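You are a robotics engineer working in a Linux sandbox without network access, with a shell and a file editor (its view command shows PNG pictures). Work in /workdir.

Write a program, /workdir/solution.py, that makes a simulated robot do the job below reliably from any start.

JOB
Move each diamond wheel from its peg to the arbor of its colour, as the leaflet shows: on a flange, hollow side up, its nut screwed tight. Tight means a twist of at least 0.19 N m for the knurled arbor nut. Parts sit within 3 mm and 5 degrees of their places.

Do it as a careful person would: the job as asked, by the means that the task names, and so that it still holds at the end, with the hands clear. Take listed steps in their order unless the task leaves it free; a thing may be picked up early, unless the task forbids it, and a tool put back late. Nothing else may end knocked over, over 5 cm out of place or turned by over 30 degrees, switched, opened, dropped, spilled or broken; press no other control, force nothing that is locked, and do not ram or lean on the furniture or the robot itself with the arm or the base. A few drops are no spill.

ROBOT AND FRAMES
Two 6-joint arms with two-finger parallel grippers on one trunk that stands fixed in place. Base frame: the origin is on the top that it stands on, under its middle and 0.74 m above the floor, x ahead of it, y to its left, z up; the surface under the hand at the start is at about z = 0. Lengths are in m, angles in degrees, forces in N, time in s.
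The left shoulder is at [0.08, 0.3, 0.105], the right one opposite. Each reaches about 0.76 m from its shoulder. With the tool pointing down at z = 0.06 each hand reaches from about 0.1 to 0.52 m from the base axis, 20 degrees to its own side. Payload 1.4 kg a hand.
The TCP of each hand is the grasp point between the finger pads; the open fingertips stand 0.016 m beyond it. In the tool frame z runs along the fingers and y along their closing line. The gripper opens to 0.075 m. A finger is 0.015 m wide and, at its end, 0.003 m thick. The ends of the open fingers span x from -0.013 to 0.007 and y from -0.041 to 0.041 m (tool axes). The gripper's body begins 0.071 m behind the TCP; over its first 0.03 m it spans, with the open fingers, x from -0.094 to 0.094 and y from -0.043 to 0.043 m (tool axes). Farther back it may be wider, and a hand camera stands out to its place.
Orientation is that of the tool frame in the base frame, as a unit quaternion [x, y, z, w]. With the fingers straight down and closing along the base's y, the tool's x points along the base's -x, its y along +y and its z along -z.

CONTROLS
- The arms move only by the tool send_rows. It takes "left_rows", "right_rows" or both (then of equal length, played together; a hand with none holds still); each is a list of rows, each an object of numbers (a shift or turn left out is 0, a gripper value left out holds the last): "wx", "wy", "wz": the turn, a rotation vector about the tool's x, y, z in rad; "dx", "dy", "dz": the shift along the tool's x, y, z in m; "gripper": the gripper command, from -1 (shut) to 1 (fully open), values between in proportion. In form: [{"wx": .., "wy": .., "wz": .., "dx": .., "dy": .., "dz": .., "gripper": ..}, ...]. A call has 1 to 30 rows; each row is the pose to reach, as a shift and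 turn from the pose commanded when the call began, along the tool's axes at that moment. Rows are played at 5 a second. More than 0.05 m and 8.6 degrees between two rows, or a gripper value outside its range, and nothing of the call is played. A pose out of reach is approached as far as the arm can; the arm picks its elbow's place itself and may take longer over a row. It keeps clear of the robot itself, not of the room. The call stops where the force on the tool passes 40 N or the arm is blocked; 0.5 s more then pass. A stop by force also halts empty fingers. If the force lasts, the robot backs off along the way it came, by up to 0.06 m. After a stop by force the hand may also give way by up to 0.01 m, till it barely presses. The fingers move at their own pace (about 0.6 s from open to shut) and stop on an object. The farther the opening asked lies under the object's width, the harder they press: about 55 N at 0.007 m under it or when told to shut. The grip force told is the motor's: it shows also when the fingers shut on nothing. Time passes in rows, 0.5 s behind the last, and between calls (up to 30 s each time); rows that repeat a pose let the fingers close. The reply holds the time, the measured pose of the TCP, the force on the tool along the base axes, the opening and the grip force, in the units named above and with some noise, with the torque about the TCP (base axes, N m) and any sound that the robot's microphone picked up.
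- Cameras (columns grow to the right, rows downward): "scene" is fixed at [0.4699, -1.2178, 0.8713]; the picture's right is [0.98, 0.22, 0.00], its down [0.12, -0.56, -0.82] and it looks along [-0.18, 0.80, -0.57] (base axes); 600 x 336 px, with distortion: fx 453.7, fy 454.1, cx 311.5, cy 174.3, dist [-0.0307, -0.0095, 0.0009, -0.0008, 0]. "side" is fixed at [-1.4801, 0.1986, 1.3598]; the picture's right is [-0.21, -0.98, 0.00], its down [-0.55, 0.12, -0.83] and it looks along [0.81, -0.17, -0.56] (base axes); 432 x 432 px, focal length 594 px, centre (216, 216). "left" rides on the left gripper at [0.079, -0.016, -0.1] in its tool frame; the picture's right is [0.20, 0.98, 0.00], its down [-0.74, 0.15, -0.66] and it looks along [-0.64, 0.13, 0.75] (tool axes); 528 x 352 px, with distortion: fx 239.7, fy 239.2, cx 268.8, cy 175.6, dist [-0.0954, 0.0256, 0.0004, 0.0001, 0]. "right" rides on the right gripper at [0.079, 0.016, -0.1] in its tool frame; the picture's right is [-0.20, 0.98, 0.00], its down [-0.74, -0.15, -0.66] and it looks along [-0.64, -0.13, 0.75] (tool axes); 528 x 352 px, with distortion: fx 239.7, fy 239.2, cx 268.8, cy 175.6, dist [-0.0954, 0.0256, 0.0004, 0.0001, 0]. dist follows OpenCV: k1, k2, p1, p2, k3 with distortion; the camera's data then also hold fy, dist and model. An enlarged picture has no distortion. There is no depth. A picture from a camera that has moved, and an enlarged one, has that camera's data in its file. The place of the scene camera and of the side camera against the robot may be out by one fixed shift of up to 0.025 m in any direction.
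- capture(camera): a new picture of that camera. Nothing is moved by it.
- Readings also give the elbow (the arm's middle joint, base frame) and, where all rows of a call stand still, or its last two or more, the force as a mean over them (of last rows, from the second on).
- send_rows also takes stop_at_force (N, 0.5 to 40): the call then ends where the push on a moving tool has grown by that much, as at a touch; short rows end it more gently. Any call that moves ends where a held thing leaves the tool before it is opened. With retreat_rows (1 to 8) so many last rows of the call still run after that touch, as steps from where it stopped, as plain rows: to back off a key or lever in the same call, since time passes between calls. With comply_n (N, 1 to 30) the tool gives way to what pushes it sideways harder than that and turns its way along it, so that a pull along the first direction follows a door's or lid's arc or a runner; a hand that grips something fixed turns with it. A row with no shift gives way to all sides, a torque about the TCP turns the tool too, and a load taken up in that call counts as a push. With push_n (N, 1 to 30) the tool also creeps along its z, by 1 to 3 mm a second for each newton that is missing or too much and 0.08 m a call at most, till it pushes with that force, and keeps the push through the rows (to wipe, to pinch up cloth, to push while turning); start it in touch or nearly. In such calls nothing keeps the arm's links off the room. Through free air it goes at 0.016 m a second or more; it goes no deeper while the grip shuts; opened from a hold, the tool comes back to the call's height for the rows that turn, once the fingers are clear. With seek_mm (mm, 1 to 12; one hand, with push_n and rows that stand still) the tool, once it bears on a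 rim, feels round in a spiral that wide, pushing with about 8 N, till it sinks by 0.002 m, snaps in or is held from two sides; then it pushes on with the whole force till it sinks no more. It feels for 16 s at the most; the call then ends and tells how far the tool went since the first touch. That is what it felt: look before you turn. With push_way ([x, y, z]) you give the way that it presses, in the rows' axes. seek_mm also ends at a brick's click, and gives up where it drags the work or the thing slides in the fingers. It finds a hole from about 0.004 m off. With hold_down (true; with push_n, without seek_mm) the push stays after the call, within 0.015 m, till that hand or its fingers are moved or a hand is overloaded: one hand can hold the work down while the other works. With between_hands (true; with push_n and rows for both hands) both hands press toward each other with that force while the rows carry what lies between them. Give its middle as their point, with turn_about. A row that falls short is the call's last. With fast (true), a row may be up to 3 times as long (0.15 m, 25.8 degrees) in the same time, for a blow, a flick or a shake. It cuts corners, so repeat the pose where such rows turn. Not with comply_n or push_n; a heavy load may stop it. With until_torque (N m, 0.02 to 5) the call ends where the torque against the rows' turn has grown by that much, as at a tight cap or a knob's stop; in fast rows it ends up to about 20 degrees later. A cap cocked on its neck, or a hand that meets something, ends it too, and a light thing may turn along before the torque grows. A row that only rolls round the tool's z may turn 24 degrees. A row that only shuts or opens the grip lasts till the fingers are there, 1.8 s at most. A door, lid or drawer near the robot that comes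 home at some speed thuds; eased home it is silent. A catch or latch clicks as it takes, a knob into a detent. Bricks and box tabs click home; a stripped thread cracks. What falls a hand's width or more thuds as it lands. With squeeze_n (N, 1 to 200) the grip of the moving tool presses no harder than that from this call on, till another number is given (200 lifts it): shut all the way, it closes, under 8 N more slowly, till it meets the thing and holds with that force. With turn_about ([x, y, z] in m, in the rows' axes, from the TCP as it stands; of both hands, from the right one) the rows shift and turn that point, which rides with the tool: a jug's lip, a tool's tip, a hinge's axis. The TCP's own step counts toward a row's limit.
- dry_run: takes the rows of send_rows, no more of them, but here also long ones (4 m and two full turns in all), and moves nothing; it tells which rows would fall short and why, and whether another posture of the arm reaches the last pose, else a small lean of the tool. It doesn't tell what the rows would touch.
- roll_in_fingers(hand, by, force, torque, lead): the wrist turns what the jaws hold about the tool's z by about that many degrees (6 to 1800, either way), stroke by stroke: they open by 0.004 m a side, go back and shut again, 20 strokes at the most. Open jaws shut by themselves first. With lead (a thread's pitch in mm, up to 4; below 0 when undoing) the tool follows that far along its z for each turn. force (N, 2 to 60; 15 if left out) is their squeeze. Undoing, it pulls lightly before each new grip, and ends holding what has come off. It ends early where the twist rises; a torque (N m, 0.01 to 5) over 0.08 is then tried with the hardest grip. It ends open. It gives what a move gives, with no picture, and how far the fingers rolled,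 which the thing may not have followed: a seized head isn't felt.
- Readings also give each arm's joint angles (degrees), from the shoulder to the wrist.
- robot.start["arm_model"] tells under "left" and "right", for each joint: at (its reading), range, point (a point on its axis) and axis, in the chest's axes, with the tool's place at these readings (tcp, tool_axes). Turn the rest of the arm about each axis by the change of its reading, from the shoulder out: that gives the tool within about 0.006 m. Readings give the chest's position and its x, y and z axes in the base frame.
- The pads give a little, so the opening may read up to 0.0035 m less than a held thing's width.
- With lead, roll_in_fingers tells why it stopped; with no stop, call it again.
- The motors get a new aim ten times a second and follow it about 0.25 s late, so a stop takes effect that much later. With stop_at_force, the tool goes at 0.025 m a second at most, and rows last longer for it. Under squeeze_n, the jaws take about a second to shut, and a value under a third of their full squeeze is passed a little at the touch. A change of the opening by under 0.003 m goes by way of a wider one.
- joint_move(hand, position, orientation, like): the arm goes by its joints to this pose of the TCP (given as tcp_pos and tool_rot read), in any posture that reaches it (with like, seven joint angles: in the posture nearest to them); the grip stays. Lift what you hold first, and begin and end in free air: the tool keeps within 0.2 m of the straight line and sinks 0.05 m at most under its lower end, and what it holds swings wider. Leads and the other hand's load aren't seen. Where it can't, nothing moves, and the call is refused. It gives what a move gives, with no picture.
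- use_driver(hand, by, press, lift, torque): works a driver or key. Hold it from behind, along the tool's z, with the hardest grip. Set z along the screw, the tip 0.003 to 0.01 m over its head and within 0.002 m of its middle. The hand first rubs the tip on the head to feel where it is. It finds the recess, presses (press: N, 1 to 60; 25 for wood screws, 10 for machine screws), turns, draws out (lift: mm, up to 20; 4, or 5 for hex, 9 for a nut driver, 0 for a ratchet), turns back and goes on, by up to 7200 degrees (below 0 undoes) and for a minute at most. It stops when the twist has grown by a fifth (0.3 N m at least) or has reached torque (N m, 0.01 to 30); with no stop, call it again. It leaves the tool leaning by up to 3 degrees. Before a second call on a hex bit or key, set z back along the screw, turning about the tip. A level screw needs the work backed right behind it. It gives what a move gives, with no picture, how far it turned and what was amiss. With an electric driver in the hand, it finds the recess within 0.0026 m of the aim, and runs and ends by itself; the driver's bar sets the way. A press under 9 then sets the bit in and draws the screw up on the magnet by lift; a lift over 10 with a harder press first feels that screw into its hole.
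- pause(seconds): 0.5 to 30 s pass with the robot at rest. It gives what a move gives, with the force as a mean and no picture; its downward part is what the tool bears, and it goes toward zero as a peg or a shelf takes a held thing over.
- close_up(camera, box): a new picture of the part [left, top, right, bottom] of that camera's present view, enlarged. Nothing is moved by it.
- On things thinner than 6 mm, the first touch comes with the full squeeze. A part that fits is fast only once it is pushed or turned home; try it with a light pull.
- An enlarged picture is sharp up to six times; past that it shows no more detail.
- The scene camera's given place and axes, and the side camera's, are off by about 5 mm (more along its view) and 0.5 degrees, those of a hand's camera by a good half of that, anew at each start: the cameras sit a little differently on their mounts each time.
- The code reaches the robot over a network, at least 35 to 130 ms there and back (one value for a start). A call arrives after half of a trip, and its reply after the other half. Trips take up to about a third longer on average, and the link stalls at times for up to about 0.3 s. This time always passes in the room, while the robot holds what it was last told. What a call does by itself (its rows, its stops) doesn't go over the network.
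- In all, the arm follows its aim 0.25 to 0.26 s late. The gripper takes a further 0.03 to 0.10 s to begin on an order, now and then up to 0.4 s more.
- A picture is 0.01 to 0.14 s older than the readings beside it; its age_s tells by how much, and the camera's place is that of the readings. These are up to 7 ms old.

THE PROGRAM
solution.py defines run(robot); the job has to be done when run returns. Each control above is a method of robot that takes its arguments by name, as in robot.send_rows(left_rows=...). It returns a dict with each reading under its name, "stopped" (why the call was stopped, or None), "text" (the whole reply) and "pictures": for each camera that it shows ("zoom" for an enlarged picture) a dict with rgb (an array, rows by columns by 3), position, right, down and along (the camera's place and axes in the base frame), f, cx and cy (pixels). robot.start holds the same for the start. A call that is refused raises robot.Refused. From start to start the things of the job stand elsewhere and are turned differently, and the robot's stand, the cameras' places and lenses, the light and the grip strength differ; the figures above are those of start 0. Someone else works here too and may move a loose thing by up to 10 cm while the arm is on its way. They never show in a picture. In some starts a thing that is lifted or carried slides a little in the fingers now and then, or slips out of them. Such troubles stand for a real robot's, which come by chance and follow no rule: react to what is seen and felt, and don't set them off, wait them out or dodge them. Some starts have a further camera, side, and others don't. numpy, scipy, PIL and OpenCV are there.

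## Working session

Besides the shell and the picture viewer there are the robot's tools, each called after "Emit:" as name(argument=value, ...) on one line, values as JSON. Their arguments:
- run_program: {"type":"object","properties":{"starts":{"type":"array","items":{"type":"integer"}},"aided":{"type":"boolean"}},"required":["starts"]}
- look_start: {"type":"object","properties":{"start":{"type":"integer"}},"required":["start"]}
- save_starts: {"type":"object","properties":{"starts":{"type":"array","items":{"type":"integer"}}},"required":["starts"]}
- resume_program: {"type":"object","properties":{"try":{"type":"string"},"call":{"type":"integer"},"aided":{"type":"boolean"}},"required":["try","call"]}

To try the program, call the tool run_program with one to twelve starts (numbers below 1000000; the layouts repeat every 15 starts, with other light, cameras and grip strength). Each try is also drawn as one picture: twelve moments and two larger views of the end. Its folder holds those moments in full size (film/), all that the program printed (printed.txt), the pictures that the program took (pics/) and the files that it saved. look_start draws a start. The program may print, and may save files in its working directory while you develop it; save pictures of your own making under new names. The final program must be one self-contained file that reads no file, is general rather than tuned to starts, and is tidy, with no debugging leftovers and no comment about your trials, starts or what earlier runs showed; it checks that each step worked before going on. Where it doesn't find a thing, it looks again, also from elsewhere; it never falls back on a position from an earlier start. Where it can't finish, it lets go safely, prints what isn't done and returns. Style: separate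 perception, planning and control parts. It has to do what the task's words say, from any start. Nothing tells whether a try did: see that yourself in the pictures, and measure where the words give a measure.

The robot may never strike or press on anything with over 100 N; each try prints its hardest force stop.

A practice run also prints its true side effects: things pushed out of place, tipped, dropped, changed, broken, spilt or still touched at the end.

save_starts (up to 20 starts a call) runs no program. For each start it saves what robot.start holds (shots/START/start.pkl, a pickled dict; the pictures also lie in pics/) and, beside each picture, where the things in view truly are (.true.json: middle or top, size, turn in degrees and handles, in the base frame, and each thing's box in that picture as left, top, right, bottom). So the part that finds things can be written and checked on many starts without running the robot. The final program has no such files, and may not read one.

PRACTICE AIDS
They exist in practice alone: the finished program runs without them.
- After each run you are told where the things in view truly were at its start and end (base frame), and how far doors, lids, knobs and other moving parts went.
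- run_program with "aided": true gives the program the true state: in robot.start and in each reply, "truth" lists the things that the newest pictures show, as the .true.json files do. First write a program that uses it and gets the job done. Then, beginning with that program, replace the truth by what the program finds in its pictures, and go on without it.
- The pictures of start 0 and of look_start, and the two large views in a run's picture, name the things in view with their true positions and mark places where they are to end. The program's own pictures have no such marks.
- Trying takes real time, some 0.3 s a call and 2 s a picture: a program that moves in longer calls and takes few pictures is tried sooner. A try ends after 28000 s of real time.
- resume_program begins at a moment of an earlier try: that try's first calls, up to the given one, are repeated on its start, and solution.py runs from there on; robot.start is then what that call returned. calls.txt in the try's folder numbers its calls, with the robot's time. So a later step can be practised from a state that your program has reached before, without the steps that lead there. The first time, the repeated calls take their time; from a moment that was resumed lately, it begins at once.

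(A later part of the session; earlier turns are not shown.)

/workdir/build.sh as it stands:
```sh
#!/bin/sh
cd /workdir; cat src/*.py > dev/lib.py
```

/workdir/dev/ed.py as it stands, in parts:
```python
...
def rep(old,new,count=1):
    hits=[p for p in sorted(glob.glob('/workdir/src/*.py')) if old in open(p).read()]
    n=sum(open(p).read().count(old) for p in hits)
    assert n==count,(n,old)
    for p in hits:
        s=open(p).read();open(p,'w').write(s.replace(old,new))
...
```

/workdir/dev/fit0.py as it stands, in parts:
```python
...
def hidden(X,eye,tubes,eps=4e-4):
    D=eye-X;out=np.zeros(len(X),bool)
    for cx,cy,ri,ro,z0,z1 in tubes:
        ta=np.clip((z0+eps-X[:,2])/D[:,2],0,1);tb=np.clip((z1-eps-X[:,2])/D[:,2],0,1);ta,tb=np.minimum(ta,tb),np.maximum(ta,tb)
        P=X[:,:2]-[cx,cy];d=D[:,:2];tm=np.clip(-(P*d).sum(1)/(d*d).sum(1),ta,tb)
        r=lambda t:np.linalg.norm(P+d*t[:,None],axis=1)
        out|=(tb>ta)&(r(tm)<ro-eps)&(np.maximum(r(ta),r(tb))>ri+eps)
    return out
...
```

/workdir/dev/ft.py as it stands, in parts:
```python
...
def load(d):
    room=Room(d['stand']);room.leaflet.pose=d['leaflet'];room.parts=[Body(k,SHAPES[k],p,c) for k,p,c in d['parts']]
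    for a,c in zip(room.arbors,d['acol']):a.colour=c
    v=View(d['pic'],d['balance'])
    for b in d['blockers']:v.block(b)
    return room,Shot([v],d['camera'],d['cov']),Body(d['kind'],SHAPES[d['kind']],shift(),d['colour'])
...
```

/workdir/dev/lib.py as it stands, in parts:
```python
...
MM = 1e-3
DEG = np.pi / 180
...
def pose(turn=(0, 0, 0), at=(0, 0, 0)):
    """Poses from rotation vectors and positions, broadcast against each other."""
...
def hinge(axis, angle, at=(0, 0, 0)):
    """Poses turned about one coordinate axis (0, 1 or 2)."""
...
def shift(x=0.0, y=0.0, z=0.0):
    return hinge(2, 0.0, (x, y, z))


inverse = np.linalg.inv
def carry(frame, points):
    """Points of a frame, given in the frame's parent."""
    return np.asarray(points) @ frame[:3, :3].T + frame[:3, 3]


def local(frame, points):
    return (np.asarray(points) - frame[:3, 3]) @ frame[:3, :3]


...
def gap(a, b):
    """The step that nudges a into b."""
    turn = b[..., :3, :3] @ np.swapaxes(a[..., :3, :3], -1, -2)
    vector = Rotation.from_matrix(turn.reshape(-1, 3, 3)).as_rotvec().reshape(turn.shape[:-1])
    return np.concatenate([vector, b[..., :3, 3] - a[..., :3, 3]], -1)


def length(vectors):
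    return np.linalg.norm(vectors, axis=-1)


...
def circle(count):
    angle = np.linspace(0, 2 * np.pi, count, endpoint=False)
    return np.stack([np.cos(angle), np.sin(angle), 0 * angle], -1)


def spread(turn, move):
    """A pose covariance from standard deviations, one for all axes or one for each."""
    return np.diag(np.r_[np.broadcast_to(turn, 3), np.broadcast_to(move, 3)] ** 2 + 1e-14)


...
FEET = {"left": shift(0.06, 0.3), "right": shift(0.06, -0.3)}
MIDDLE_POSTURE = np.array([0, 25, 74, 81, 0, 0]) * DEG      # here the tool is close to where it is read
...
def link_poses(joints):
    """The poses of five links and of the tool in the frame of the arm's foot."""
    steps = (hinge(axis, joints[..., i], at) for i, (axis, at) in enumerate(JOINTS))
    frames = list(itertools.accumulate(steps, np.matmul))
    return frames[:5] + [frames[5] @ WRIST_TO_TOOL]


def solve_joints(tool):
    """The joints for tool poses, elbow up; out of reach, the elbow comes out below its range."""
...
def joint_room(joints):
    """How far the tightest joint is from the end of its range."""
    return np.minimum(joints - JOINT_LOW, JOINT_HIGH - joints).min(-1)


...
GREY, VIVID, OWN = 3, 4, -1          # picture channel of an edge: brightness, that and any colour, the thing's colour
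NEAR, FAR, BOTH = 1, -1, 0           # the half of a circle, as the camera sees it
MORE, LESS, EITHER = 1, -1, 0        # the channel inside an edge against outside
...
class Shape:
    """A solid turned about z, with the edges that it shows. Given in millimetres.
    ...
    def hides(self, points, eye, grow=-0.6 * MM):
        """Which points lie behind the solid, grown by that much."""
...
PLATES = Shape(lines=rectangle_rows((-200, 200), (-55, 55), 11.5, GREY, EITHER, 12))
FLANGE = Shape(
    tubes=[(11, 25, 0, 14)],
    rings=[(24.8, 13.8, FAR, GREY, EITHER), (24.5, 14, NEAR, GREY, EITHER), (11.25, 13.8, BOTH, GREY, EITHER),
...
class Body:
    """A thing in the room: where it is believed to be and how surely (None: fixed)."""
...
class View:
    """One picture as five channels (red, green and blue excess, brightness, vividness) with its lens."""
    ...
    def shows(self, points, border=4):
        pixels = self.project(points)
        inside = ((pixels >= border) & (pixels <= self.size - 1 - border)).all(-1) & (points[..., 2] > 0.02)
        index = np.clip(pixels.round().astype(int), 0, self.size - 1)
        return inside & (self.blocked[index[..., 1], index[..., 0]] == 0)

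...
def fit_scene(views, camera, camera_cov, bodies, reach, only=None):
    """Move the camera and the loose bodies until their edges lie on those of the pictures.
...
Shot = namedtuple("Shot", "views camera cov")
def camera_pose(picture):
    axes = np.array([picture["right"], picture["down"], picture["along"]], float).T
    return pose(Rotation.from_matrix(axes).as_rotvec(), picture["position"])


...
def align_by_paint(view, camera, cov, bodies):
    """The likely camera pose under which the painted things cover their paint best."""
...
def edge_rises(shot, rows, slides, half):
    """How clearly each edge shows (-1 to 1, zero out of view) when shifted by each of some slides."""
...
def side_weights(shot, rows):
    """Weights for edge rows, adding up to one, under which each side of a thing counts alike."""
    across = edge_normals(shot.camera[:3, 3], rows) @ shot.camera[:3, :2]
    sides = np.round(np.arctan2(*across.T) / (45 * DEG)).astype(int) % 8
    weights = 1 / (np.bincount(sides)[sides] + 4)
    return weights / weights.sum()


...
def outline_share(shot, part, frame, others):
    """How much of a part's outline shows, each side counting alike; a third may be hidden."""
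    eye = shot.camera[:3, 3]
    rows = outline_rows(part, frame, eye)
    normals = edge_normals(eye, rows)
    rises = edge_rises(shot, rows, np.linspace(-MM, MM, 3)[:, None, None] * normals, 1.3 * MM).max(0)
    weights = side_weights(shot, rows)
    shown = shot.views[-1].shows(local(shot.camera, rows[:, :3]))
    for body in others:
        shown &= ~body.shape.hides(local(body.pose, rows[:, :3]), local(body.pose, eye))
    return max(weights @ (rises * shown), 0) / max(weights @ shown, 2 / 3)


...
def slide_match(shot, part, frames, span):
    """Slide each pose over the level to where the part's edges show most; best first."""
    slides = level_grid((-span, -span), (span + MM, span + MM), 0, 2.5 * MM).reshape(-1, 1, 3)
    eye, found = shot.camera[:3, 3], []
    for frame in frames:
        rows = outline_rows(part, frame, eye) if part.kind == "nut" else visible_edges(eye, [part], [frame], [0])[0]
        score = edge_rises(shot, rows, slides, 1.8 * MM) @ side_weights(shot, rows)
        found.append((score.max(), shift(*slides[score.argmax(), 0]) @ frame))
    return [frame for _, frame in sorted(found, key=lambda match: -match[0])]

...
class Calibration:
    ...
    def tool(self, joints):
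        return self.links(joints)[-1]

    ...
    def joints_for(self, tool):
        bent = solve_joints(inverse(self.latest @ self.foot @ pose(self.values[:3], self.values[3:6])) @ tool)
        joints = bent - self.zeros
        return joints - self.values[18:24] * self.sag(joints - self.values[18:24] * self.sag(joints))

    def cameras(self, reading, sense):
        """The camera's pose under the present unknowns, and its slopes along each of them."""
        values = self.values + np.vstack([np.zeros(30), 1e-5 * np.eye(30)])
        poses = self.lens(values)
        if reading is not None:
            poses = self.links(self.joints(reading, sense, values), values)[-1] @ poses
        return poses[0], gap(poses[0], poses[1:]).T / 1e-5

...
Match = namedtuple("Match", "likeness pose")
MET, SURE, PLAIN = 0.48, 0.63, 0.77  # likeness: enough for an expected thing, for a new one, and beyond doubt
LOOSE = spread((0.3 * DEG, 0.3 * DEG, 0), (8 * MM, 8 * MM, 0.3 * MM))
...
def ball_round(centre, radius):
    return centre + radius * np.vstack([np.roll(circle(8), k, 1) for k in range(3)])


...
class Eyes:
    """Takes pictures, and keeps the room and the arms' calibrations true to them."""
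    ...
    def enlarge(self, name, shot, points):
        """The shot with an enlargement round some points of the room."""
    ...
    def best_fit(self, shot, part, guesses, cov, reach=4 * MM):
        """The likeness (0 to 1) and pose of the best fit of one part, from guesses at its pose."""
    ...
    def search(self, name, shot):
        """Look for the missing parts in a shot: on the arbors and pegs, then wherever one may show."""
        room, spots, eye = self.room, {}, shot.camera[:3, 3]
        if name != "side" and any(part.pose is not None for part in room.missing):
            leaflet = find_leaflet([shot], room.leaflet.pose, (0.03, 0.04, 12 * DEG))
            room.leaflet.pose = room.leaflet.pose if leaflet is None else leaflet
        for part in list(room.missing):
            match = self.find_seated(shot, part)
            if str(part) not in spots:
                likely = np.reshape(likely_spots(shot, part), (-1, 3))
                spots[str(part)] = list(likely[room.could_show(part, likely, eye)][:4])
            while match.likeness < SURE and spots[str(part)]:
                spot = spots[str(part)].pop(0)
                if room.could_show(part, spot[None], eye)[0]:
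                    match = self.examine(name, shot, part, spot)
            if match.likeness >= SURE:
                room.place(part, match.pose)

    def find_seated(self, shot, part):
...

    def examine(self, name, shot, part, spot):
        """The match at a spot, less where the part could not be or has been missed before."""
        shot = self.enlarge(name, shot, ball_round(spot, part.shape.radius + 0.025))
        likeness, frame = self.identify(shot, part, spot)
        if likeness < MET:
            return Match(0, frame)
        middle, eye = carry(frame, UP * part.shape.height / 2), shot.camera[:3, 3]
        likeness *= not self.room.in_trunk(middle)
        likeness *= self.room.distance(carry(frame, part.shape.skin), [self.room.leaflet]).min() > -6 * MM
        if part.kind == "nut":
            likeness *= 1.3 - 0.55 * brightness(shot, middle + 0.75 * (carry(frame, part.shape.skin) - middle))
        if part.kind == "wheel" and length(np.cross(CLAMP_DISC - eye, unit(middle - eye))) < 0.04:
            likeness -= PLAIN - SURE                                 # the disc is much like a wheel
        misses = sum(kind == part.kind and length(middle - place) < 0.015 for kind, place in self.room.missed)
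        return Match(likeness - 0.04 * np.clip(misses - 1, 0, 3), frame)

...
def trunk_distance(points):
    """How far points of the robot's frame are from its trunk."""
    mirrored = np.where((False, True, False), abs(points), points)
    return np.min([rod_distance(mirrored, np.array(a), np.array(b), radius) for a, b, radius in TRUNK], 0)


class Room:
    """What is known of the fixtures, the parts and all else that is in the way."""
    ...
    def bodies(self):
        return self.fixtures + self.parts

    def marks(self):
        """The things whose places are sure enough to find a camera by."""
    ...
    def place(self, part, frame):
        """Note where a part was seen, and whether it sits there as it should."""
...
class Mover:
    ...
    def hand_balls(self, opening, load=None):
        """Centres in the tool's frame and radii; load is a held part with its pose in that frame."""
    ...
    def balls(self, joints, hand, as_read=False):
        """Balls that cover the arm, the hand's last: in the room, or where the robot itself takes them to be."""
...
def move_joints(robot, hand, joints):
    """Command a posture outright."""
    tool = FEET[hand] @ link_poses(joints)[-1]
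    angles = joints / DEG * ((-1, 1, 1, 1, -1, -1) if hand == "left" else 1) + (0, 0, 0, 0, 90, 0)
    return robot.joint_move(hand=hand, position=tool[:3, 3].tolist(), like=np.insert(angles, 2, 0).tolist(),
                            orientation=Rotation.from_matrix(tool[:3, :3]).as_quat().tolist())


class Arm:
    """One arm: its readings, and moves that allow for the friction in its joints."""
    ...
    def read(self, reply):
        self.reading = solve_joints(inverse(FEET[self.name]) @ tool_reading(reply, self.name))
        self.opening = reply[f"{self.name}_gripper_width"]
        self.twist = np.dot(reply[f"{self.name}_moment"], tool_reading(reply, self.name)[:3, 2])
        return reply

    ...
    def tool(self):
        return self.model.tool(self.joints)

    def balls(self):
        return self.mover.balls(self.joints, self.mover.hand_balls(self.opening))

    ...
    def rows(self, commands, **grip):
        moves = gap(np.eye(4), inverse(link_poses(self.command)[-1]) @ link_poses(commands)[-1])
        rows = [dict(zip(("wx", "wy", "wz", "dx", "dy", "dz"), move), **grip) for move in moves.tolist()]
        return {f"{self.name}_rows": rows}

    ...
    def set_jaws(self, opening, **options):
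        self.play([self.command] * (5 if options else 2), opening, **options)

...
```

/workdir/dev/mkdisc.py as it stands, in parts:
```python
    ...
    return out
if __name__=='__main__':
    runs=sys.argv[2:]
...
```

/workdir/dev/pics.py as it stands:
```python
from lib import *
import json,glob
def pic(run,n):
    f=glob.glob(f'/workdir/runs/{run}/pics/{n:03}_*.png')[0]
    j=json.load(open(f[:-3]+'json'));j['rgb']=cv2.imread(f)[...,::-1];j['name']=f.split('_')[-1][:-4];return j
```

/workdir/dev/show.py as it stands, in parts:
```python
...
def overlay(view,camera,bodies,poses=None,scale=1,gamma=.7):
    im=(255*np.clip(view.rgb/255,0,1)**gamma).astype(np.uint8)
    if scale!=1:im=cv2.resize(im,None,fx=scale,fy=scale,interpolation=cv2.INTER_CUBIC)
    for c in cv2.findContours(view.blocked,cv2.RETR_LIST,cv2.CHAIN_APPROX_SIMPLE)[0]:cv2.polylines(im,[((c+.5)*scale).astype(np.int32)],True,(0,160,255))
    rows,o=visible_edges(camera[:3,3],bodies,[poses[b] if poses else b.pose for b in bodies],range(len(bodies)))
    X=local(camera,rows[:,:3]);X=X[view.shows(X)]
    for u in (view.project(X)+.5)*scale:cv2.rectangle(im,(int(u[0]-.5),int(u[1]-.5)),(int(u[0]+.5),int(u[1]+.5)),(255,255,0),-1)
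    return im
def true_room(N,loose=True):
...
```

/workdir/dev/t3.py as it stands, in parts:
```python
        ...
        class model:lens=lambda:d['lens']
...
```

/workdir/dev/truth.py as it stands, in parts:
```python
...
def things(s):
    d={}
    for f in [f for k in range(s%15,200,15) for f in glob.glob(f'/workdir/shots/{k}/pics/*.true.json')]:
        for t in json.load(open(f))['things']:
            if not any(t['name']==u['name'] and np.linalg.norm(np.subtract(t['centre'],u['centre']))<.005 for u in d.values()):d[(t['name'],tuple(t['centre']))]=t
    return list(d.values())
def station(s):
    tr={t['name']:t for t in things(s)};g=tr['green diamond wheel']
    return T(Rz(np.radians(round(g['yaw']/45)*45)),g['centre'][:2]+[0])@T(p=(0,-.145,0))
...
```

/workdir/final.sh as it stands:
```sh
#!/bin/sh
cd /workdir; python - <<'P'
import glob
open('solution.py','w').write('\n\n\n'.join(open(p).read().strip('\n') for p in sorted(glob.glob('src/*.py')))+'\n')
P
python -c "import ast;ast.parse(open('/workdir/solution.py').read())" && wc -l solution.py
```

View /tmp/a.png

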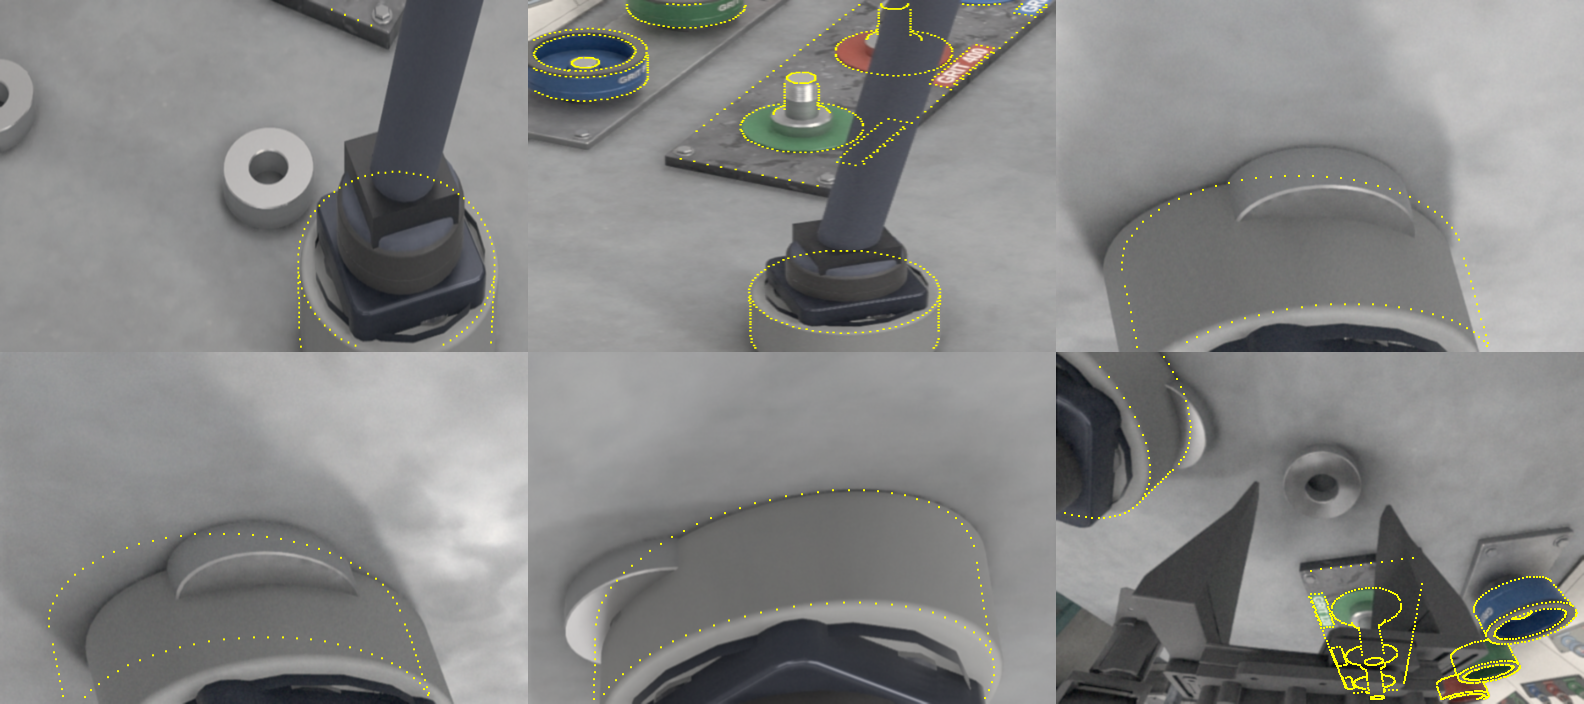

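```bash
cd /workdir && cat > dev/probe_foot.py <<'P'
from lib import *
import pickle
def run(robot):
    room=Room(shift());room.distance=lambda p,ignore=():np.full(p.shape[:-1],1.)
    out=[]
    arm=Arm(robot,'right',room)
    arm.set_jaws(0)
    arm.read(move_joints(robot,'right',np.array([62,5,100,55,0,0])*DEG));arm.command=np.array([62,5,100,55,0,0])*DEG;arm.in_step=True
    rnd=np.random.default_rng(0);cands=[]
    hand=arm.mover.hand_balls(0)
    for r in(.056,.06,.07,.085):
      for az in(-60,-30,0,20):
        spot=shift(r*np.cos(az*DEG),r*np.sin(az*DEG),.014)
        for tilt in np.arange(-50,51,10)*DEG:
            hold=hinge(1,np.pi+tilt,(5*MM*np.sign(tilt),0,16.5*MM))
            tools=spot@hinge(2,np.arange(0,360,15)*DEG)@inverse(hold)
            J=arm.model.joints_for(tools);ok=joint_room(J)>2*DEG
            for j,t in zip(J[ok],tools[ok]):
                c,rad=arm.mover.balls(j,hand,as_read=True);d=(trunk_distance(c)-rad)[3:]
                if d.min()>-.004:cands.append((r,az,round(tilt/DEG),j,d))
    print(len(cands))
    for i in rnd.permutation(len(cands))[:400]:
        r,az,tilt,j,d=cands[i]
        t=link_poses(j)[-1];o=np.array([np.cos(az*DEG),np.sin(az*DEG),0])
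        path=solve_joints(pose(at=np.arange(.06,-.001,-.003)[:,None]*o)@t)
        path=np.vstack([np.linspace(arm.command,path[0],8)[1:-1],path])
        try:txt=robot.dry_run(**arm.rows(path))['text']
        except robot.Refused as e:txt='REF '+str(e)
        out.append((r,az,tilt,j,d,txt,path))
    pickle.dump(out,open('probe.pkl','wb'))
P
printf 'import sys;sys.path.insert(0,"/workdir/dev")\nfrom probe_foot import run\n' > solution.py
```

```text
(no output)
```

Emit:
run_program(starts=[121], aided=true)

```text
start 121: the program ran to its end; ended at 44 s after 404 calls; force stops 0; side effects: none; picture: runs/030_start121/film.png
truly, at the start (base frame, m): backing flange middle [0.102, 0.039, 0.007], turned -13.0 degrees; green diamond wheel middle [0.449, -0.053, 0.038], turned -45.0 degrees; backing flange middle [0.378, 0.241, 0.007], turned -52.0 degrees; red diamond wheel middle [0.541, -0.145, 0.038], turned -45.0 degrees; backing flange middle [0.195, 0.177, 0.007], turned -77.0 degrees; blue diamond wheel middle [0.357, 0.039, 0.038], turned -45.0 degrees; knurled arbor nut middle [0.509, -0.216, 0.022], turned 140.0 degrees; knurled arbor nut middle [0.622, -0.262, 0.022], turned 162.0 degrees; knurled arbor nut middle [0.318, -0.301, 0.022], turned 102.0 degrees; clamp disc middle [0.679, -0.445, 0.013], turned -5.0 degrees; wheel magazine leaflet middle [0.603, 0.018, 0.133], turned -47.0 degrees; grinding segment middle [0.758, -0.55, 0.049], turned 45.0 degrees
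truly, at the end (base frame, m): backing flange middle [0.102, 0.039, 0.007], turned -13.0 degrees; green diamond wheel middle [0.449, -0.053, 0.038], turned -45.0 degrees; backing flange middle [0.378, 0.241, 0.007], turned -52.0 degrees; red diamond wheel middle [0.541, -0.145, 0.038], turned -45.0 degrees; backing flange middle [0.195, 0.177, 0.007], turned -77.0 degrees; blue diamond wheel middle [0.357, 0.039, 0.038], turned -45.0 degrees; knurled arbor nut middle [0.509, -0.216, 0.022], turned 140.0 degrees; knurled arbor nut middle [0.622, -0.262, 0.022], turned 162.0 degrees; knurled arbor nut middle [0.318, -0.301, 0.022], turned 102.0 degrees; wheel magazine leaflet middle [0.603, 0.018, 0.133], turned -47.0 degrees
951
```

```bash
cd /workdir && ./final.sh; cd dev && cat > t2.py <<'P'
from lib import *
import pickle,collections
O=pickle.load(open('../runs/030_start121/probe.pkl','rb'))
c=collections.Counter(re.sub(r'[-\d.]+','N',o[5])[:150] for o in O)
for k,v in c.most_common(6):print(v,k)
for r in(.056,.06,.07,.085):
  for az in(-60,-30,0,20):
    S=[o for o in O if o[0]==r and o[1]==az]
    ok=[o for o in S if 'meet' not in o[5]]
    print(r,az,len(S),len(ok),[(o[2],round(o[4].min()*1e3)) for o in ok][:8])
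P
python t2.py
```

```text
2190 solution.py
282 every row is in reach
45 right hand would fall short: row N (row N: the arm would meet the robot's body; short by N m and N degrees; no clear posture reaches the last pose fro
24 right hand would fall short: row N, N (row N: the arm would meet the robot's body; short by N m and N degrees; no clear posture reaches the last pose 
9 right hand would fall short: row N, N, N, N, N, N, N, N, N, N, N, N, N, N, N, N, N, N, N, N, N, N, N, N (row N: the arm would meet the robot's body; s
8 right hand would fall short: row N, N, N, N, N, N, N, N, N, N, N, N, N, N, N, N, N, N, N, N, N, N, N (row N: the arm would meet the robot's body; shor
7 right hand would fall short: row N, N, N, N, N, N, N, N, N, N, N, N, N, N, N, N, N, N, N, N, N, N, N, N, N (row N: the arm would meet the robot's body
0.056 -60 18 1 [(-50, -1)]
0.056 -30 19 5 [(-50, 0), (-50, 0), (-40, -2), (-50, 0), (-40, -2)]
0.056 0 24 8 [(-50, 0), (-40, -1), (-40, -1), (50, 1), (-40, -1), (50, 1), (-40, 0), (-50, 0)]
0.056 20 20 3 [(-30, 0), (50, 1), (50, 2)]
0.06 -60 19 8 [(-20, 3), (-40, 2), (-40, 4), (50, 3), (-30, 1), (-30, 0), (50, 2), (-50, 4)]
0.06 -30 16 12 [(-20, -2), (-30, 4), (-30, 1), (-20, 3), (-50, 4), (50, 3), (-50, 4), (-10, 0)]
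0.06 0 18 14 [(-50, 5), (-40, 3), (-50, 4), (50, 4), (-30, 1), (-20, 1), (-20, 0), (-40, 2)]
0.06 20 18 16 [(-20, 4), (50, -1), (-30, 2), (40, -3), (-30, 1), (0, 0), (-20, 3), (50, 5)]
0.07 -60 30 21 [(50, 12), (40, 10), (-40, 12), (50, 12), (40, 1), (-30, 7), (-10, -3), (0, 8)]
0.07 -30 26 25 [(40, -3), (30, -4), (50, 4), (0, 9), (40, 12), (-30, 12), (50, 13), (10, 9)]
0.07 0 28 28 [(-30, 11), (40, 13), (50, -4), (-20, 4), (30, -2), (30, 5), (-10, -2), (-10, 12)]
0.07 20 21 21 [(-40, 14), (30, -2), (-40, 16), (0, -1), (-20, -3), (40, 5), (40, 10), (-50, 15)]
0.085 -60 38 30 [(30, 7), (-20, 8), (0, 1), (-40, -1), (50, 28), (40, 12), (-30, 26), (-10, 15)]
0.085 -30 37 34 [(-20, 25), (50, 5), (-30, 29), (30, 7), (40, 27), (-20, 19), (10, 8), (10, 3)]
0.085 0 25 24 [(-20, 27), (10, 12), (0, 2), (-50, 29), (50, 31), (10, 8), (30, 17), (-10, 4)]
0.085 20 43 42 [(50, 30), (20, 6), (-30, 29), (30, 12), (10, 27), (20, 14), (30, -1), (-20, 15)]
```

```bash
cd /workdir/dev && cat > t3.py <<'P'
from lib import *
import pickle,glob,truth as TR
np.set_printoptions(suppress=True,precision=1)
for d in sorted(glob.glob('../runs/02[58]_*')):
    N=int(d.split('start')[1]);f=sorted(glob.glob(d+'/o/*_job.pkl'))
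    job=pickle.load(open(f[min(2,len(f)-1)],'rb'));S=TR.station(N)
    e=(S@job.room.stand)[:2,3]*1e3
    out=[]
    for arm in job.awake:
        s=1 if arm.name=='right' else -1
        for q in([88,10,100,35,0,0],[75,15,95,70,30,0],[88,10,100,35,0,110]):
            j=np.array(q)*DEG*(s,1,1,1,s,s)
            tip=np.array([0,0,.016])
            out.append((carry(FEET[arm.name]@link_poses(j)[-1],tip)-carry(S@arm.model.tool(j),tip))[:2]*1e3)
    print(N,e,*out)
P
python t3.py
```

```text
76 [-3.7  1.4] [-8.3  9.3] [-6.1  7. ] [-9.1  6.4] [9.2 3.6] [8.7 4.6] [8.9 4.1]
78 [2.5 4. ] [13.2 -5.3] [11.7 -7.4] [ 9.9 -4.7]
80 [-1.5  1.6] [-6.9 21.1] [-3.9 17.2] [-10.7  16.4]
81 [-1.8 -0.7] [ 0.6 -0.2] [ 0.4 -2.2] [ 1.1 -0.5]
83 [-2.  -2.4] [-11.3  17.8] [-7.6 14.8] [-10.8  15.9]
85 [-1.3 -1.2] [ 17.7 -14.1] [ 14.1 -15.1] [ 17.4 -12.6]
86 [-2.4 -1.9] [-3.2 10.3] [-1.4  7.8] [-6.7  6.9]
89 [-3.8 -4.4] [-8.6 13.4] [-6.5 10. ] [-7.1 12.1]
90 [-2.  -0.1] [-3.1 14. ] [-0.1 11.7] [-2.4 13.4]
92 [-3.2 -3.1] [-20.4  37. ] [-15.3  30.9] [-23.1  32. ]
94 [-2.  -1.9] [-9.2  9.2] [-7.2  6. ] [-8.1  7.5]
97 [-1.7 -1.4] [-11.3  17.5] [-7.8 14. ] [-9.  16.1]
101 [-4.  -3.9] [-2.5  9.6] [-1.   7.3] [-5.7  6.4]
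102 [-1.7 -0.5] [ -7.5 -10.1] [-5.5 -6.7] [-9.1 -6.9]
103 [-2.7 -3.2] [-9.6 10.7] [-6.5  9. ] [-5.5 12. ]
105 [-2.3 -1.2] [-3.1 14.1] [-0.4 11.4] [-2.5 13.4]
107 [-1.8  0.5] [-20.3  36.2] [-15.5  30.3] [-23.   31.2]
109 [-0.5 -0.9] [-8.3  8.6] [-6.7  5.2] [-7.   7.1]
111 [ 0.7 -0. ] [ 2.2 -0.6] [ 1.4 -3.1] [ 2.7 -1. ]
112 [-0.9  0.7] [-10.1  18. ] [-7.  14.6] [-8.1 16.5]
113 [-0.8 -2.1] [-10.8  18.1] [-6.8 15.5] [-10.5  16.2]
115 [0.  0.9] [ 19.6 -14.1] [ 15.2 -15.9] [ 19.4 -12.2]
119 [-1.1 -2.2] [-11.   13.4] [-8.5 10.2] [-9.8 11.9]
99 [-0.  -1.1] [2.3 1. ] [1.2 3.3] [2.7 1.8]
```

```bash
cd /workdir/dev && grep -n "stand" ../src/*.py | grep -v "standing\|stands" | cut -c1-170; grep -n "outline_share\|slide_match" ../src/*.py *.py | cut -c1-150; cat ed.py
```

```text
../src/10_geometry.py:100:    """A pose covariance from standard deviations, one for all axes or one for each."""
../src/50_room.py:28:    def __init__(self, stand):
../src/50_room.py:29:        self.stand = stand           # the pose of the robot's base frame
../src/50_room.py:101:        return np.minimum(self.distance(points, ignore), trunk_distance(local(self.stand, points)))
../src/50_room.py:105:        return trunk_distance(local(self.stand, points)) < -12 * MM
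../src/55_motion.py:76:        body = np.minimum(trunk_distance(local(self.room.stand, rest)), trunk_distance(as_read))
../src/70_arm.py:24:        self.model = Calibration(room.stand @ FEET[name], mount)
../src/80_job.py:228:    shots = {name: Shot([views[name]], room.stand @ cameras[name], spread((3 if name in FEET else 1) * DEG, 19 * MM))
../src/80_job.py:248:    room.stand = inverse(hinge(2, np.arctan2(row[1], row[0]), plates[:, :3, 3].mean(0) * (1, 1, 0)))
../src/80_job.py:294:                as_read = self.room.stand @ FEET[arm.name] @ link_poses(MIDDLE_POSTURE)[-1]
../src/80_job.py:295:                self.room.stand = shift(*gap(as_read, arm.model.tool(MIDDLE_POSTURE))[3:5]) @ self.room.stand
../src/35_search.py:182:def outline_share(shot, part, frame, others):
../src/35_search.py:202:def slide_match(shot, part, frames, span):
../src/45_eyes.py:103:            likeness = np.sqrt(support * outline_share(shot, part, fit.poses[trial], others))
../src/45_eyes.py:114:        guesses = [part.pose] + slide_match(shot, part, [part.pose], 20 * MM)
../src/45_eyes.py:132:                guesses = [part.pose] + slide_match(shot, part, [part.pose], 10 * MM)
../src/45_eyes.py:156:        frames = slide_match(shot, part, [shift(*self.room.footing(part, spot, shot.camera[:3, 3]))], 30 * MM)
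../src/45_eyes.py:168:        frames = slide_match(shot, part, frames, 20 * MM)[:5]
idtest.py:16:        rows.append((d['kind'],err<.013,s,outline_share(shot,part,P),err,lean(P)/DEG,d['run'][9:],d['n'],d['name']))
idtest2.py:8:        o=outline_share(shot,part,P,room.bodies());v=shot.views[0]
lib.py:676:def outline_share(shot, part, frame, others):
lib.py:696:def slide_match(shot, part, frames, span):
lib.py:892:            likeness = np.sqrt(support * outline_share(shot, part, fit.poses[trial], others))
lib.py:903:        guesses = [part.pose] + slide_match(shot, part, [part.pose], 20 * MM)
lib.py:921:                guesses = [part.pose] + slide_match(shot, part, [part.pose], 10 * MM)
lib.py:945:        frames = slide_match(shot, part, [shift(*self.room.footing(part, spot, shot.camera[:3, 3]))], 30 * MM)
lib.py:957:        frames = slide_match(shot, part, frames, 20 * MM)[:5]
lib014.py:646:def slide_match(shot, part, frames, span):
lib014.py:848:        guesses = [part.pose] + slide_match(shot, part, [part.pose], 20 * MM)
lib014.py:877:        level = self.best_fit(shot, part, slide_match(shot, part, frames[:1], 20 * MM), spread(0, (5 * MM, 5 * MM, 0)))
lib014.py:880:        askew = self.best_fit(shot, part, slide_match(shot, part, frames[1:], 15 * MM)[:3], ASKEW)
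os1.py:19:    sh=outline_share(shot,part,r[4],room.bodies());row=(r[1],r[1]**2/sh,sh,*crisp(shot,part,r[4],room));row+=(row[-1]+row[-2],)
import glob,os
def rep(old,new,count=1):
    hits=[p for p in sorted(glob.glob('/workdir/src/*.py')) if old in open(p).read()]
    n=sum(open(p).read().count(old) for p in hits)
    assert n==count,(n,old)
    for p in hits:
        s=open(p).read();open(p,'w').write(s.replace(old,new))
def between(a,b,new):
    hits=[p for p in sorted(glob.glob('/workdir/src/*.py')) if a in open(p).read()];assert len(hits)==1,(hits,a)
    s=open(hits[0]).read();assert s.count(a)==1,a
    i=s.index(a);j=s.index(b,i+1) if b else len(s)
    open(hits[0],'w').write(s[:i]+new+s[j:])
import atexit;atexit.register(lambda:os.system('/workdir/build.sh'))
```

```bash
cd /workdir/dev && python - <<'P'
from ed import *
rep('''FLANGE = Shape(
''','''TRUNK_BASE = Shape(tubes=[(0, 52, 0, 48), (0, 45, 48, 66), (0, 34, 66, 100)])
FLANGE = Shape(
''')
rep('''        self.stand = stand           # the pose of the robot's base frame
''','''        self.trunk = Body("trunk", TRUNK_BASE, stand)                # its frame is the robot's base frame
''')
rep('''        return self.fixtures + self.parts

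''','''        return self.fixtures + self.parts + [self.trunk]

''')
rep('self.stand, points','self.trunk.pose, points',2)
rep('''    shots = {name: Shot([views[name]], room.stand @ cameras[name], spread((3 if name in FEET else 1) * DEG, 19 * MM))
             for name in views}''','''    shots = {name: Shot([view], inverse(plate) @ cameras[name], spread((3 if name in FEET else 1) * DEG, 19 * MM))
             for name, view in views.items()}''')
rep('''                as_read = self.room.stand @ FEET[arm.name] @ link_poses(MIDDLE_POSTURE)[-1]
                self.room.stand = shift(*gap(as_read, arm.model.tool(MIDDLE_POSTURE))[3:5]) @ self.room.stand
''','''                trunk = self.room.trunk
                as_read = trunk.pose @ FEET[arm.name] @ link_poses(MIDDLE_POSTURE)[-1]
                trunk.pose = shift(*gap(as_read, arm.model.tool(MIDDLE_POSTURE))[3:5]) @ trunk.pose
''')
rep('room.stand','room.trunk.pose',2)
rep('''def slide_match(shot, part, frames, span):
    """Slide each pose over the level to where the part's edges show most; best first."""''','''def slide_match(shot, part, frames, span, others=()):
    """Slide each pose over the level to where the part's edges show most, past other things; best first."""''')
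rep('''        score = edge_rises(shot, rows, slides, 1.8 * MM) @ side_weights(shot, rows)
''','''        weights = side_weights(shot, rows) * unhidden(rows, eye, others)
        score = edge_rises(shot, rows, slides, 1.8 * MM) @ weights / max(weights.sum(), 1 / 3)
''')
rep('''    shown = shot.views[-1].shows(local(shot.camera, rows[:, :3]))
    for body in others:
        shown &= ~body.shape.hides(local(body.pose, rows[:, :3]), local(body.pose, eye))
    return max(weights @ (rises * shown), 0) / max(weights @ shown, 2 / 3)
''','''    shown = shot.views[-1].shows(local(shot.camera, rows[:, :3])) & unhidden(rows, eye, others)
    return max(weights @ (rises * shown), 0) / max(weights @ shown, 1 - hidden)
''')
rep('''def outline_share(shot, part, frame, others):
    """How much of a part's outline shows, each side counting alike; a third may be hidden."""''','''def unhidden(rows, eye, others):
    """Which edge rows the eye sees past some things."""
    return ~np.any([body.shape.hides(local(body.pose, rows[:, :3]), local(body.pose, eye)) for body in others], 0)


def outline_share(shot, part, frame, others, hidden):
    """How much of a part's outline shows, each side counting alike; a share of it may be hidden."""''')
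rep('''            likeness = np.sqrt(support * outline_share(shot, part, fit.poses[trial], others))
''','''            tucked = length(fit.poses[trial][:3, 3] - self.room.trunk.at) < TRUNK_BASE.radius + part.shape.radius
            likeness = np.sqrt(support * outline_share(shot, part, fit.poses[trial], others, (1 + tucked) / 3))
''')
rep('''            if match.likeness >= SURE:
                room.place(part, match.pose)
''','''            if match.likeness < SURE and name in FEET:
                match = self.find_tucked(name, shot, part)
            if match.likeness >= SURE:
                room.place(part, match.pose)
''')
rep('''    def examine(self, name, shot, part, spot):''','''    def find_tucked(self, name, shot, part):
        """The match of a part that went missing near the trunk, with a side of it under the trunk's base."""
        trunk = self.room.trunk
        if part.pose is None or length(part.at - trunk.at) > 0.2 or not shot.views[0].shows(local(shot.camera, trunk.at)):
            return Match(0, None)
        shot = self.enlarge(name, shot, ball_round(trunk.at, 0.09))
        frames = [shift(*trunk.at + far * MM * out) for far in (42, 54, 66) for out in circle(24)]
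        return self.best_fit(shot, part, slide_match(shot, part, frames, 7.5 * MM, [trunk])[:3], LOOSE)

    def examine(self, name, shot, part, spot):''')
P
cat > t4.py <<'P'
from pics import *
from show import *
import truth as TR,sys,os
from multiprocessing import Pool
def shots(run,maxn=100000):
    N=int(run.split('start')[1]);S=inverse(TR.station(N))
    fs=sorted((int(os.path.basename(f).split('_')[0]),f) for f in glob.glob(f'/workdir/runs/{run}/pics/*.json') if 'true' not in f)
    last=None;out=[]
    for n,f in fs:
        if n==0 or n>maxn:continue
        name=f.split('_')[-1][:-5]
        if name!='zoom':last=(n,name)
        if last is None or last[1] not in FEET:continue
        j=json.load(open(f));p=local(camera_pose(j),[0.02,0,0])
        if p[2]<0.05:continue
        u=p[:2]/p[2]*j['f']+(j['cx'],j['cy'])
        if 0<u[0]<528 and 0<u[1]<352*(1 if name=='zoom' else .6):out.append((run,last[0],n))
    return out
def one(a):
    run,w,z=a;N=int(run.split('start')[1]);room=true_room(N,False);S=room.trunk.pose
    W=pic(run,w);views=[View(W)]+([View(pic(run,z))] if z!=w else [])
    cam=S@camera_pose(W);cov=spread(3*DEG,15*MM);bodies=room.fixtures
    cam=align_by_paint(views[0],cam,cov,bodies)
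    fit=fit_scene(views,cam,cov,bodies,6*MM)
    FOOT=Shape(tubes=[(0,50,0,45)],rings=[(50,0,NEAR,GREY,EITHER)],walls=[(50,1,44,GREY,EITHER)])
    b=Body('foot',FOOT,S);fit=fit_scene(views,fit.camera,cov,bodies+[b],8*MM)
    if fit.support[b]<.35:return None
    room.trunk.pose=shift(*np.random.default_rng(z).normal(0,.002,2))@S
    e=Eyes(None,room,[]);e.enlarge=lambda name,shot,p:shot
    part=Body('flange',FLANGE,shift(*carry(S,(.1,.04,0))))
    m=e.find_tucked('right',Shot(views,fit.camera,cov),part)
    if m.pose is None:return None
    part.pose=m.pose
    im=cv2.resize(overlay(views[-1],fit.camera,[part,room.trunk]),(396,264))
    cv2.putText(im,f'{run[9:]} {z} {m.likeness:.2f} {(local(S,part.at)*1e3).round()[:2]}',(2,14),0,.5,(255,0,0),1)
    return a,m.likeness,local(S,part.at),im
if __name__=='__main__':
    runs=[os.path.basename(d) for g in sys.argv[1:] for d in glob.glob('/workdir/runs/'+g)]
    A=[a for r in runs for a in shots(r)[:60]];print(len(A))
    R=[r for r in Pool(8).map(one,A) if r];R.sort(key=lambda r:-r[1])
    print(len(R),[(r[0][2],r[0][1]!=r[0][2],round(float(r[1]),2),(r[2][:2]*1e3).round().astype(int).tolist()) for r in R[:45]])
    ims=[r[3] for r in R[:12]]
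    cv2.imwrite('/tmp/a.png',np.vstack([np.hstack(ims[i:i+4]) for i in (0,4,8)])[...,::-1])
P
nproc; time OMP_NUM_THREADS=1 python t4.py 029_start121
```

```text
2
60Traceback (most recent call last):
  File "<stdin>", line 24, in <module>
  File "/workdir/dev/ed.py", line 5, in rep
    assert n==count,(n,old)
           ^^^^^^^^
AssertionError: (3, 'room.stand')
multiprocessing.pool.RemoteTraceback: 
"""
Traceback (most recent call last):
  File "/workdir/dev/t4.py", line 31, in one
    m=e.find_tucked('right',Shot(views,fit.camera,cov),part)
      ^^^^^^^^^^^^^
AttributeError: 'Eyes' object has no attribute 'find_tucked'. Did you mean: 'find_seated'?
"""

The above exception was the direct cause of the following exception:

Traceback (most recent call last):
  File "/workdir/dev/t4.py", line 40, in <module>
    R=[r for r in Pool(8).map(one,A) if r];R.sort(key=lambda r:-r[1])
                  ~~~~~~~~~~~^^^^^^^
AttributeError: 'Eyes' object has no attribute 'find_tucked'

real	0m7.482s
user	0m13.023s
sys	0m0.719s
```

View /tmp/a.png

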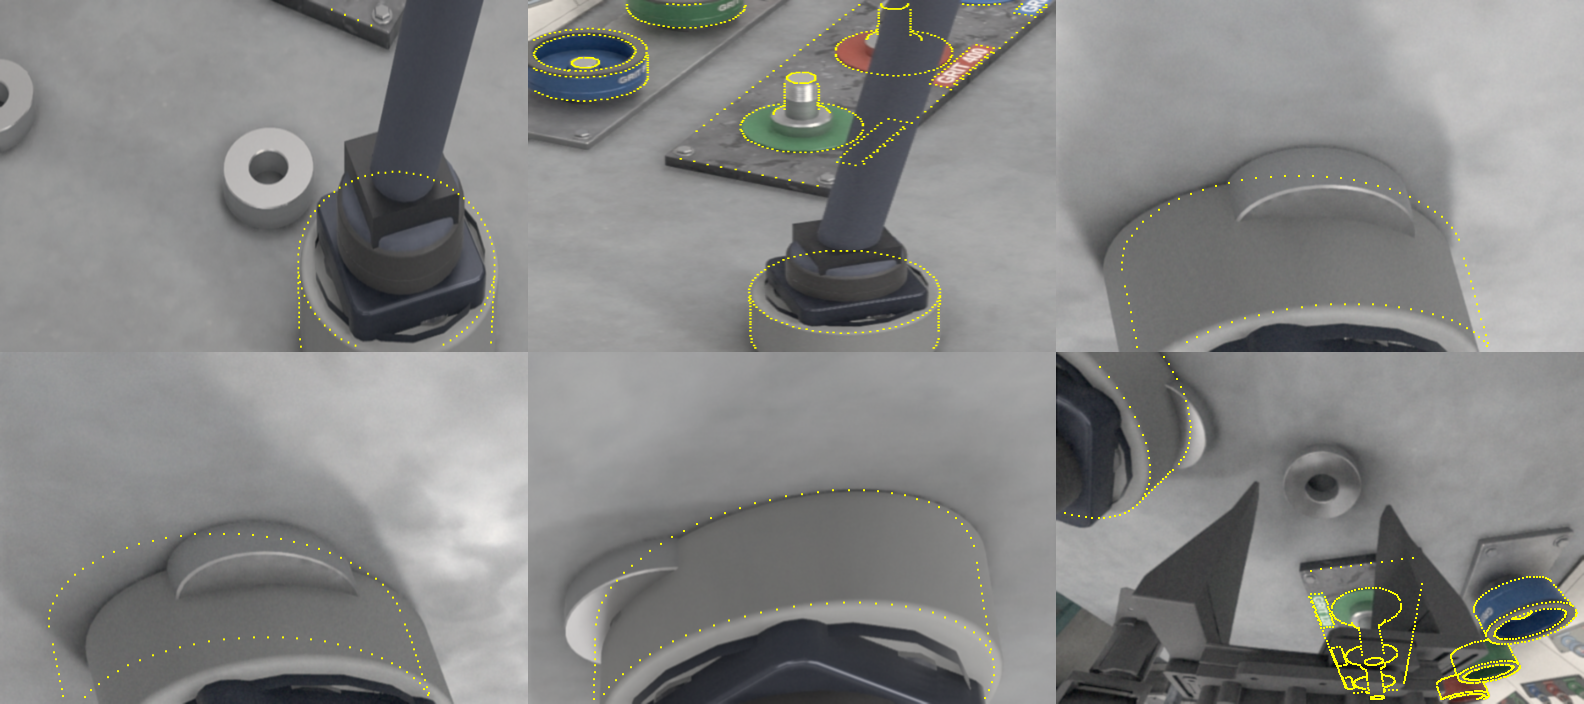

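```bash
cd /workdir/dev && python - <<'P'
from ed import *
rep('room.stand','room.trunk.pose',3)
rep('''def slide_match(shot, part, frames, span):
    """Slide each pose over the level to where the part's edges show most; best first."""''','''def slide_match(shot, part, frames, span, others=()):
    """Slide each pose over the level to where the part's edges show most, past other things; best first."""''')
rep('''        score = edge_rises(shot, rows, slides, 1.8 * MM) @ side_weights(shot, rows)
''','''        weights = side_weights(shot, rows) * unhidden(rows, eye, others)
        score = edge_rises(shot, rows, slides, 1.8 * MM) @ weights / max(weights.sum(), 1 / 3)
''')
rep('''    shown = shot.views[-1].shows(local(shot.camera, rows[:, :3]))
    for body in others:
        shown &= ~body.shape.hides(local(body.pose, rows[:, :3]), local(body.pose, eye))
    return max(weights @ (rises * shown), 0) / max(weights @ shown, 2 / 3)
''','''    shown = shot.views[-1].shows(local(shot.camera, rows[:, :3])) & unhidden(rows, eye, others)
    return max(weights @ (rises * shown), 0) / max(weights @ shown, 1 - hidden)
''')
rep('''def outline_share(shot, part, frame, others):
    """How much of a part's outline shows, each side counting alike; a third may be hidden."""''','''def unhidden(rows, eye, others):
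    """Which edge rows the eye sees past some things."""
    return ~np.any([body.shape.hides(local(body.pose, rows[:, :3]), local(body.pose, eye)) for body in others], 0)


def outline_share(shot, part, frame, others, hidden):
    """How much of a part's outline shows, each side counting alike; a share of it may be hidden."""''')
rep('''            likeness = np.sqrt(support * outline_share(shot, part, fit.poses[trial], others))
''','''            tucked = length(fit.poses[trial][:3, 3] - self.room.trunk.at) < TRUNK_BASE.radius + part.shape.radius
            likeness = np.sqrt(support * outline_share(shot, part, fit.poses[trial], others, (1 + tucked) / 3))
''')
rep('''            if match.likeness >= SURE:
                room.place(part, match.pose)
''','''            if match.likeness < SURE and name in FEET:
                match = self.find_tucked(name, shot, part)
            if match.likeness >= SURE:
                room.place(part, match.pose)
''')
rep('''    def examine(self, name, shot, part, spot):''','''    def find_tucked(self, name, shot, part):
        """The match of a part that went missing near the trunk, with a side of it under the trunk's base."""
        base = self.room.trunk.at
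        if part.pose is None or length(part.at - base) > 0.2 or not shot.views[0].shows(local(shot.camera, base)):
            return Match(0, None)
        shot = self.enlarge(name, shot, ball_round(base, 0.09))
        frames = [shift(*base + far * MM * out) for far in (42, 54, 66) for out in circle(24)]
        return self.best_fit(shot, part, slide_match(shot, part, frames, 7.5 * MM, [self.room.trunk])[:3], LOOSE)

    def examine(self, name, shot, part, spot):''')
P
sed -i 's/Pool(8)/Pool(2)/' t4.py;  time OMP_NUM_THREADS=1 python t4.py 029_start121
```

```text
60
36 [(349, False, 0.95, [38, 13]), (352, True, 0.92, [38, 12]), (650, True, 0.89, [40, 13]), (1524, False, 0.87, [38, 13]), (1373, False, 0.86, [38, 11]), (1242, True, 0.85, [39, 11]), (1075, True, 0.85, [38, 12]), (656, False, 0.84, [38, 11]), (1231, False, 0.84, [38, 12]), (500, False, 0.84, [38, 12]), (1160, True, 0.83, [38, 11]), (804, False, 0.82, [38, 12]), (1071, False, 0.81, [38, 11]), (1086, False, 0.81, [38, 11]), (1376, True, 0.8, [38, 12]), (1573, False, 0.8, [39, 12]), (503, True, 0.8, [39, 11]), (272, True, 0.8, [40, 14]), (1575, True, 0.79, [40, 12]), (146, False, 0.79, [38, 11]), (1141, False, 0.79, [38, 11]), (1436, False, 0.79, [31, 21]), (154, False, 0.79, [39, 11]), (1316, True, 0.79, [39, 11]), (1155, False, 0.78, [38, 11]), (53, False, 0.76, [31, 26]), (648, False, 0.75, [38, 13]), (459, False, 0.73, [35, 7]), (1240, True, 0.73, [39, 12]), (631, False, 0.69, [38, 11]), (1239, False, 0.67, [37, 12]), (464, False, 0.67, [43, 25]), (1380, False, 0.66, [38, 11]), (651, True, 0.6, [38, -5]), (270, False, 0.59, [48, 5]), (1429, False, 0.38, [42, -7])]
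real	0m16.190s
user	0m29.919s
sys	0m0.670s
```

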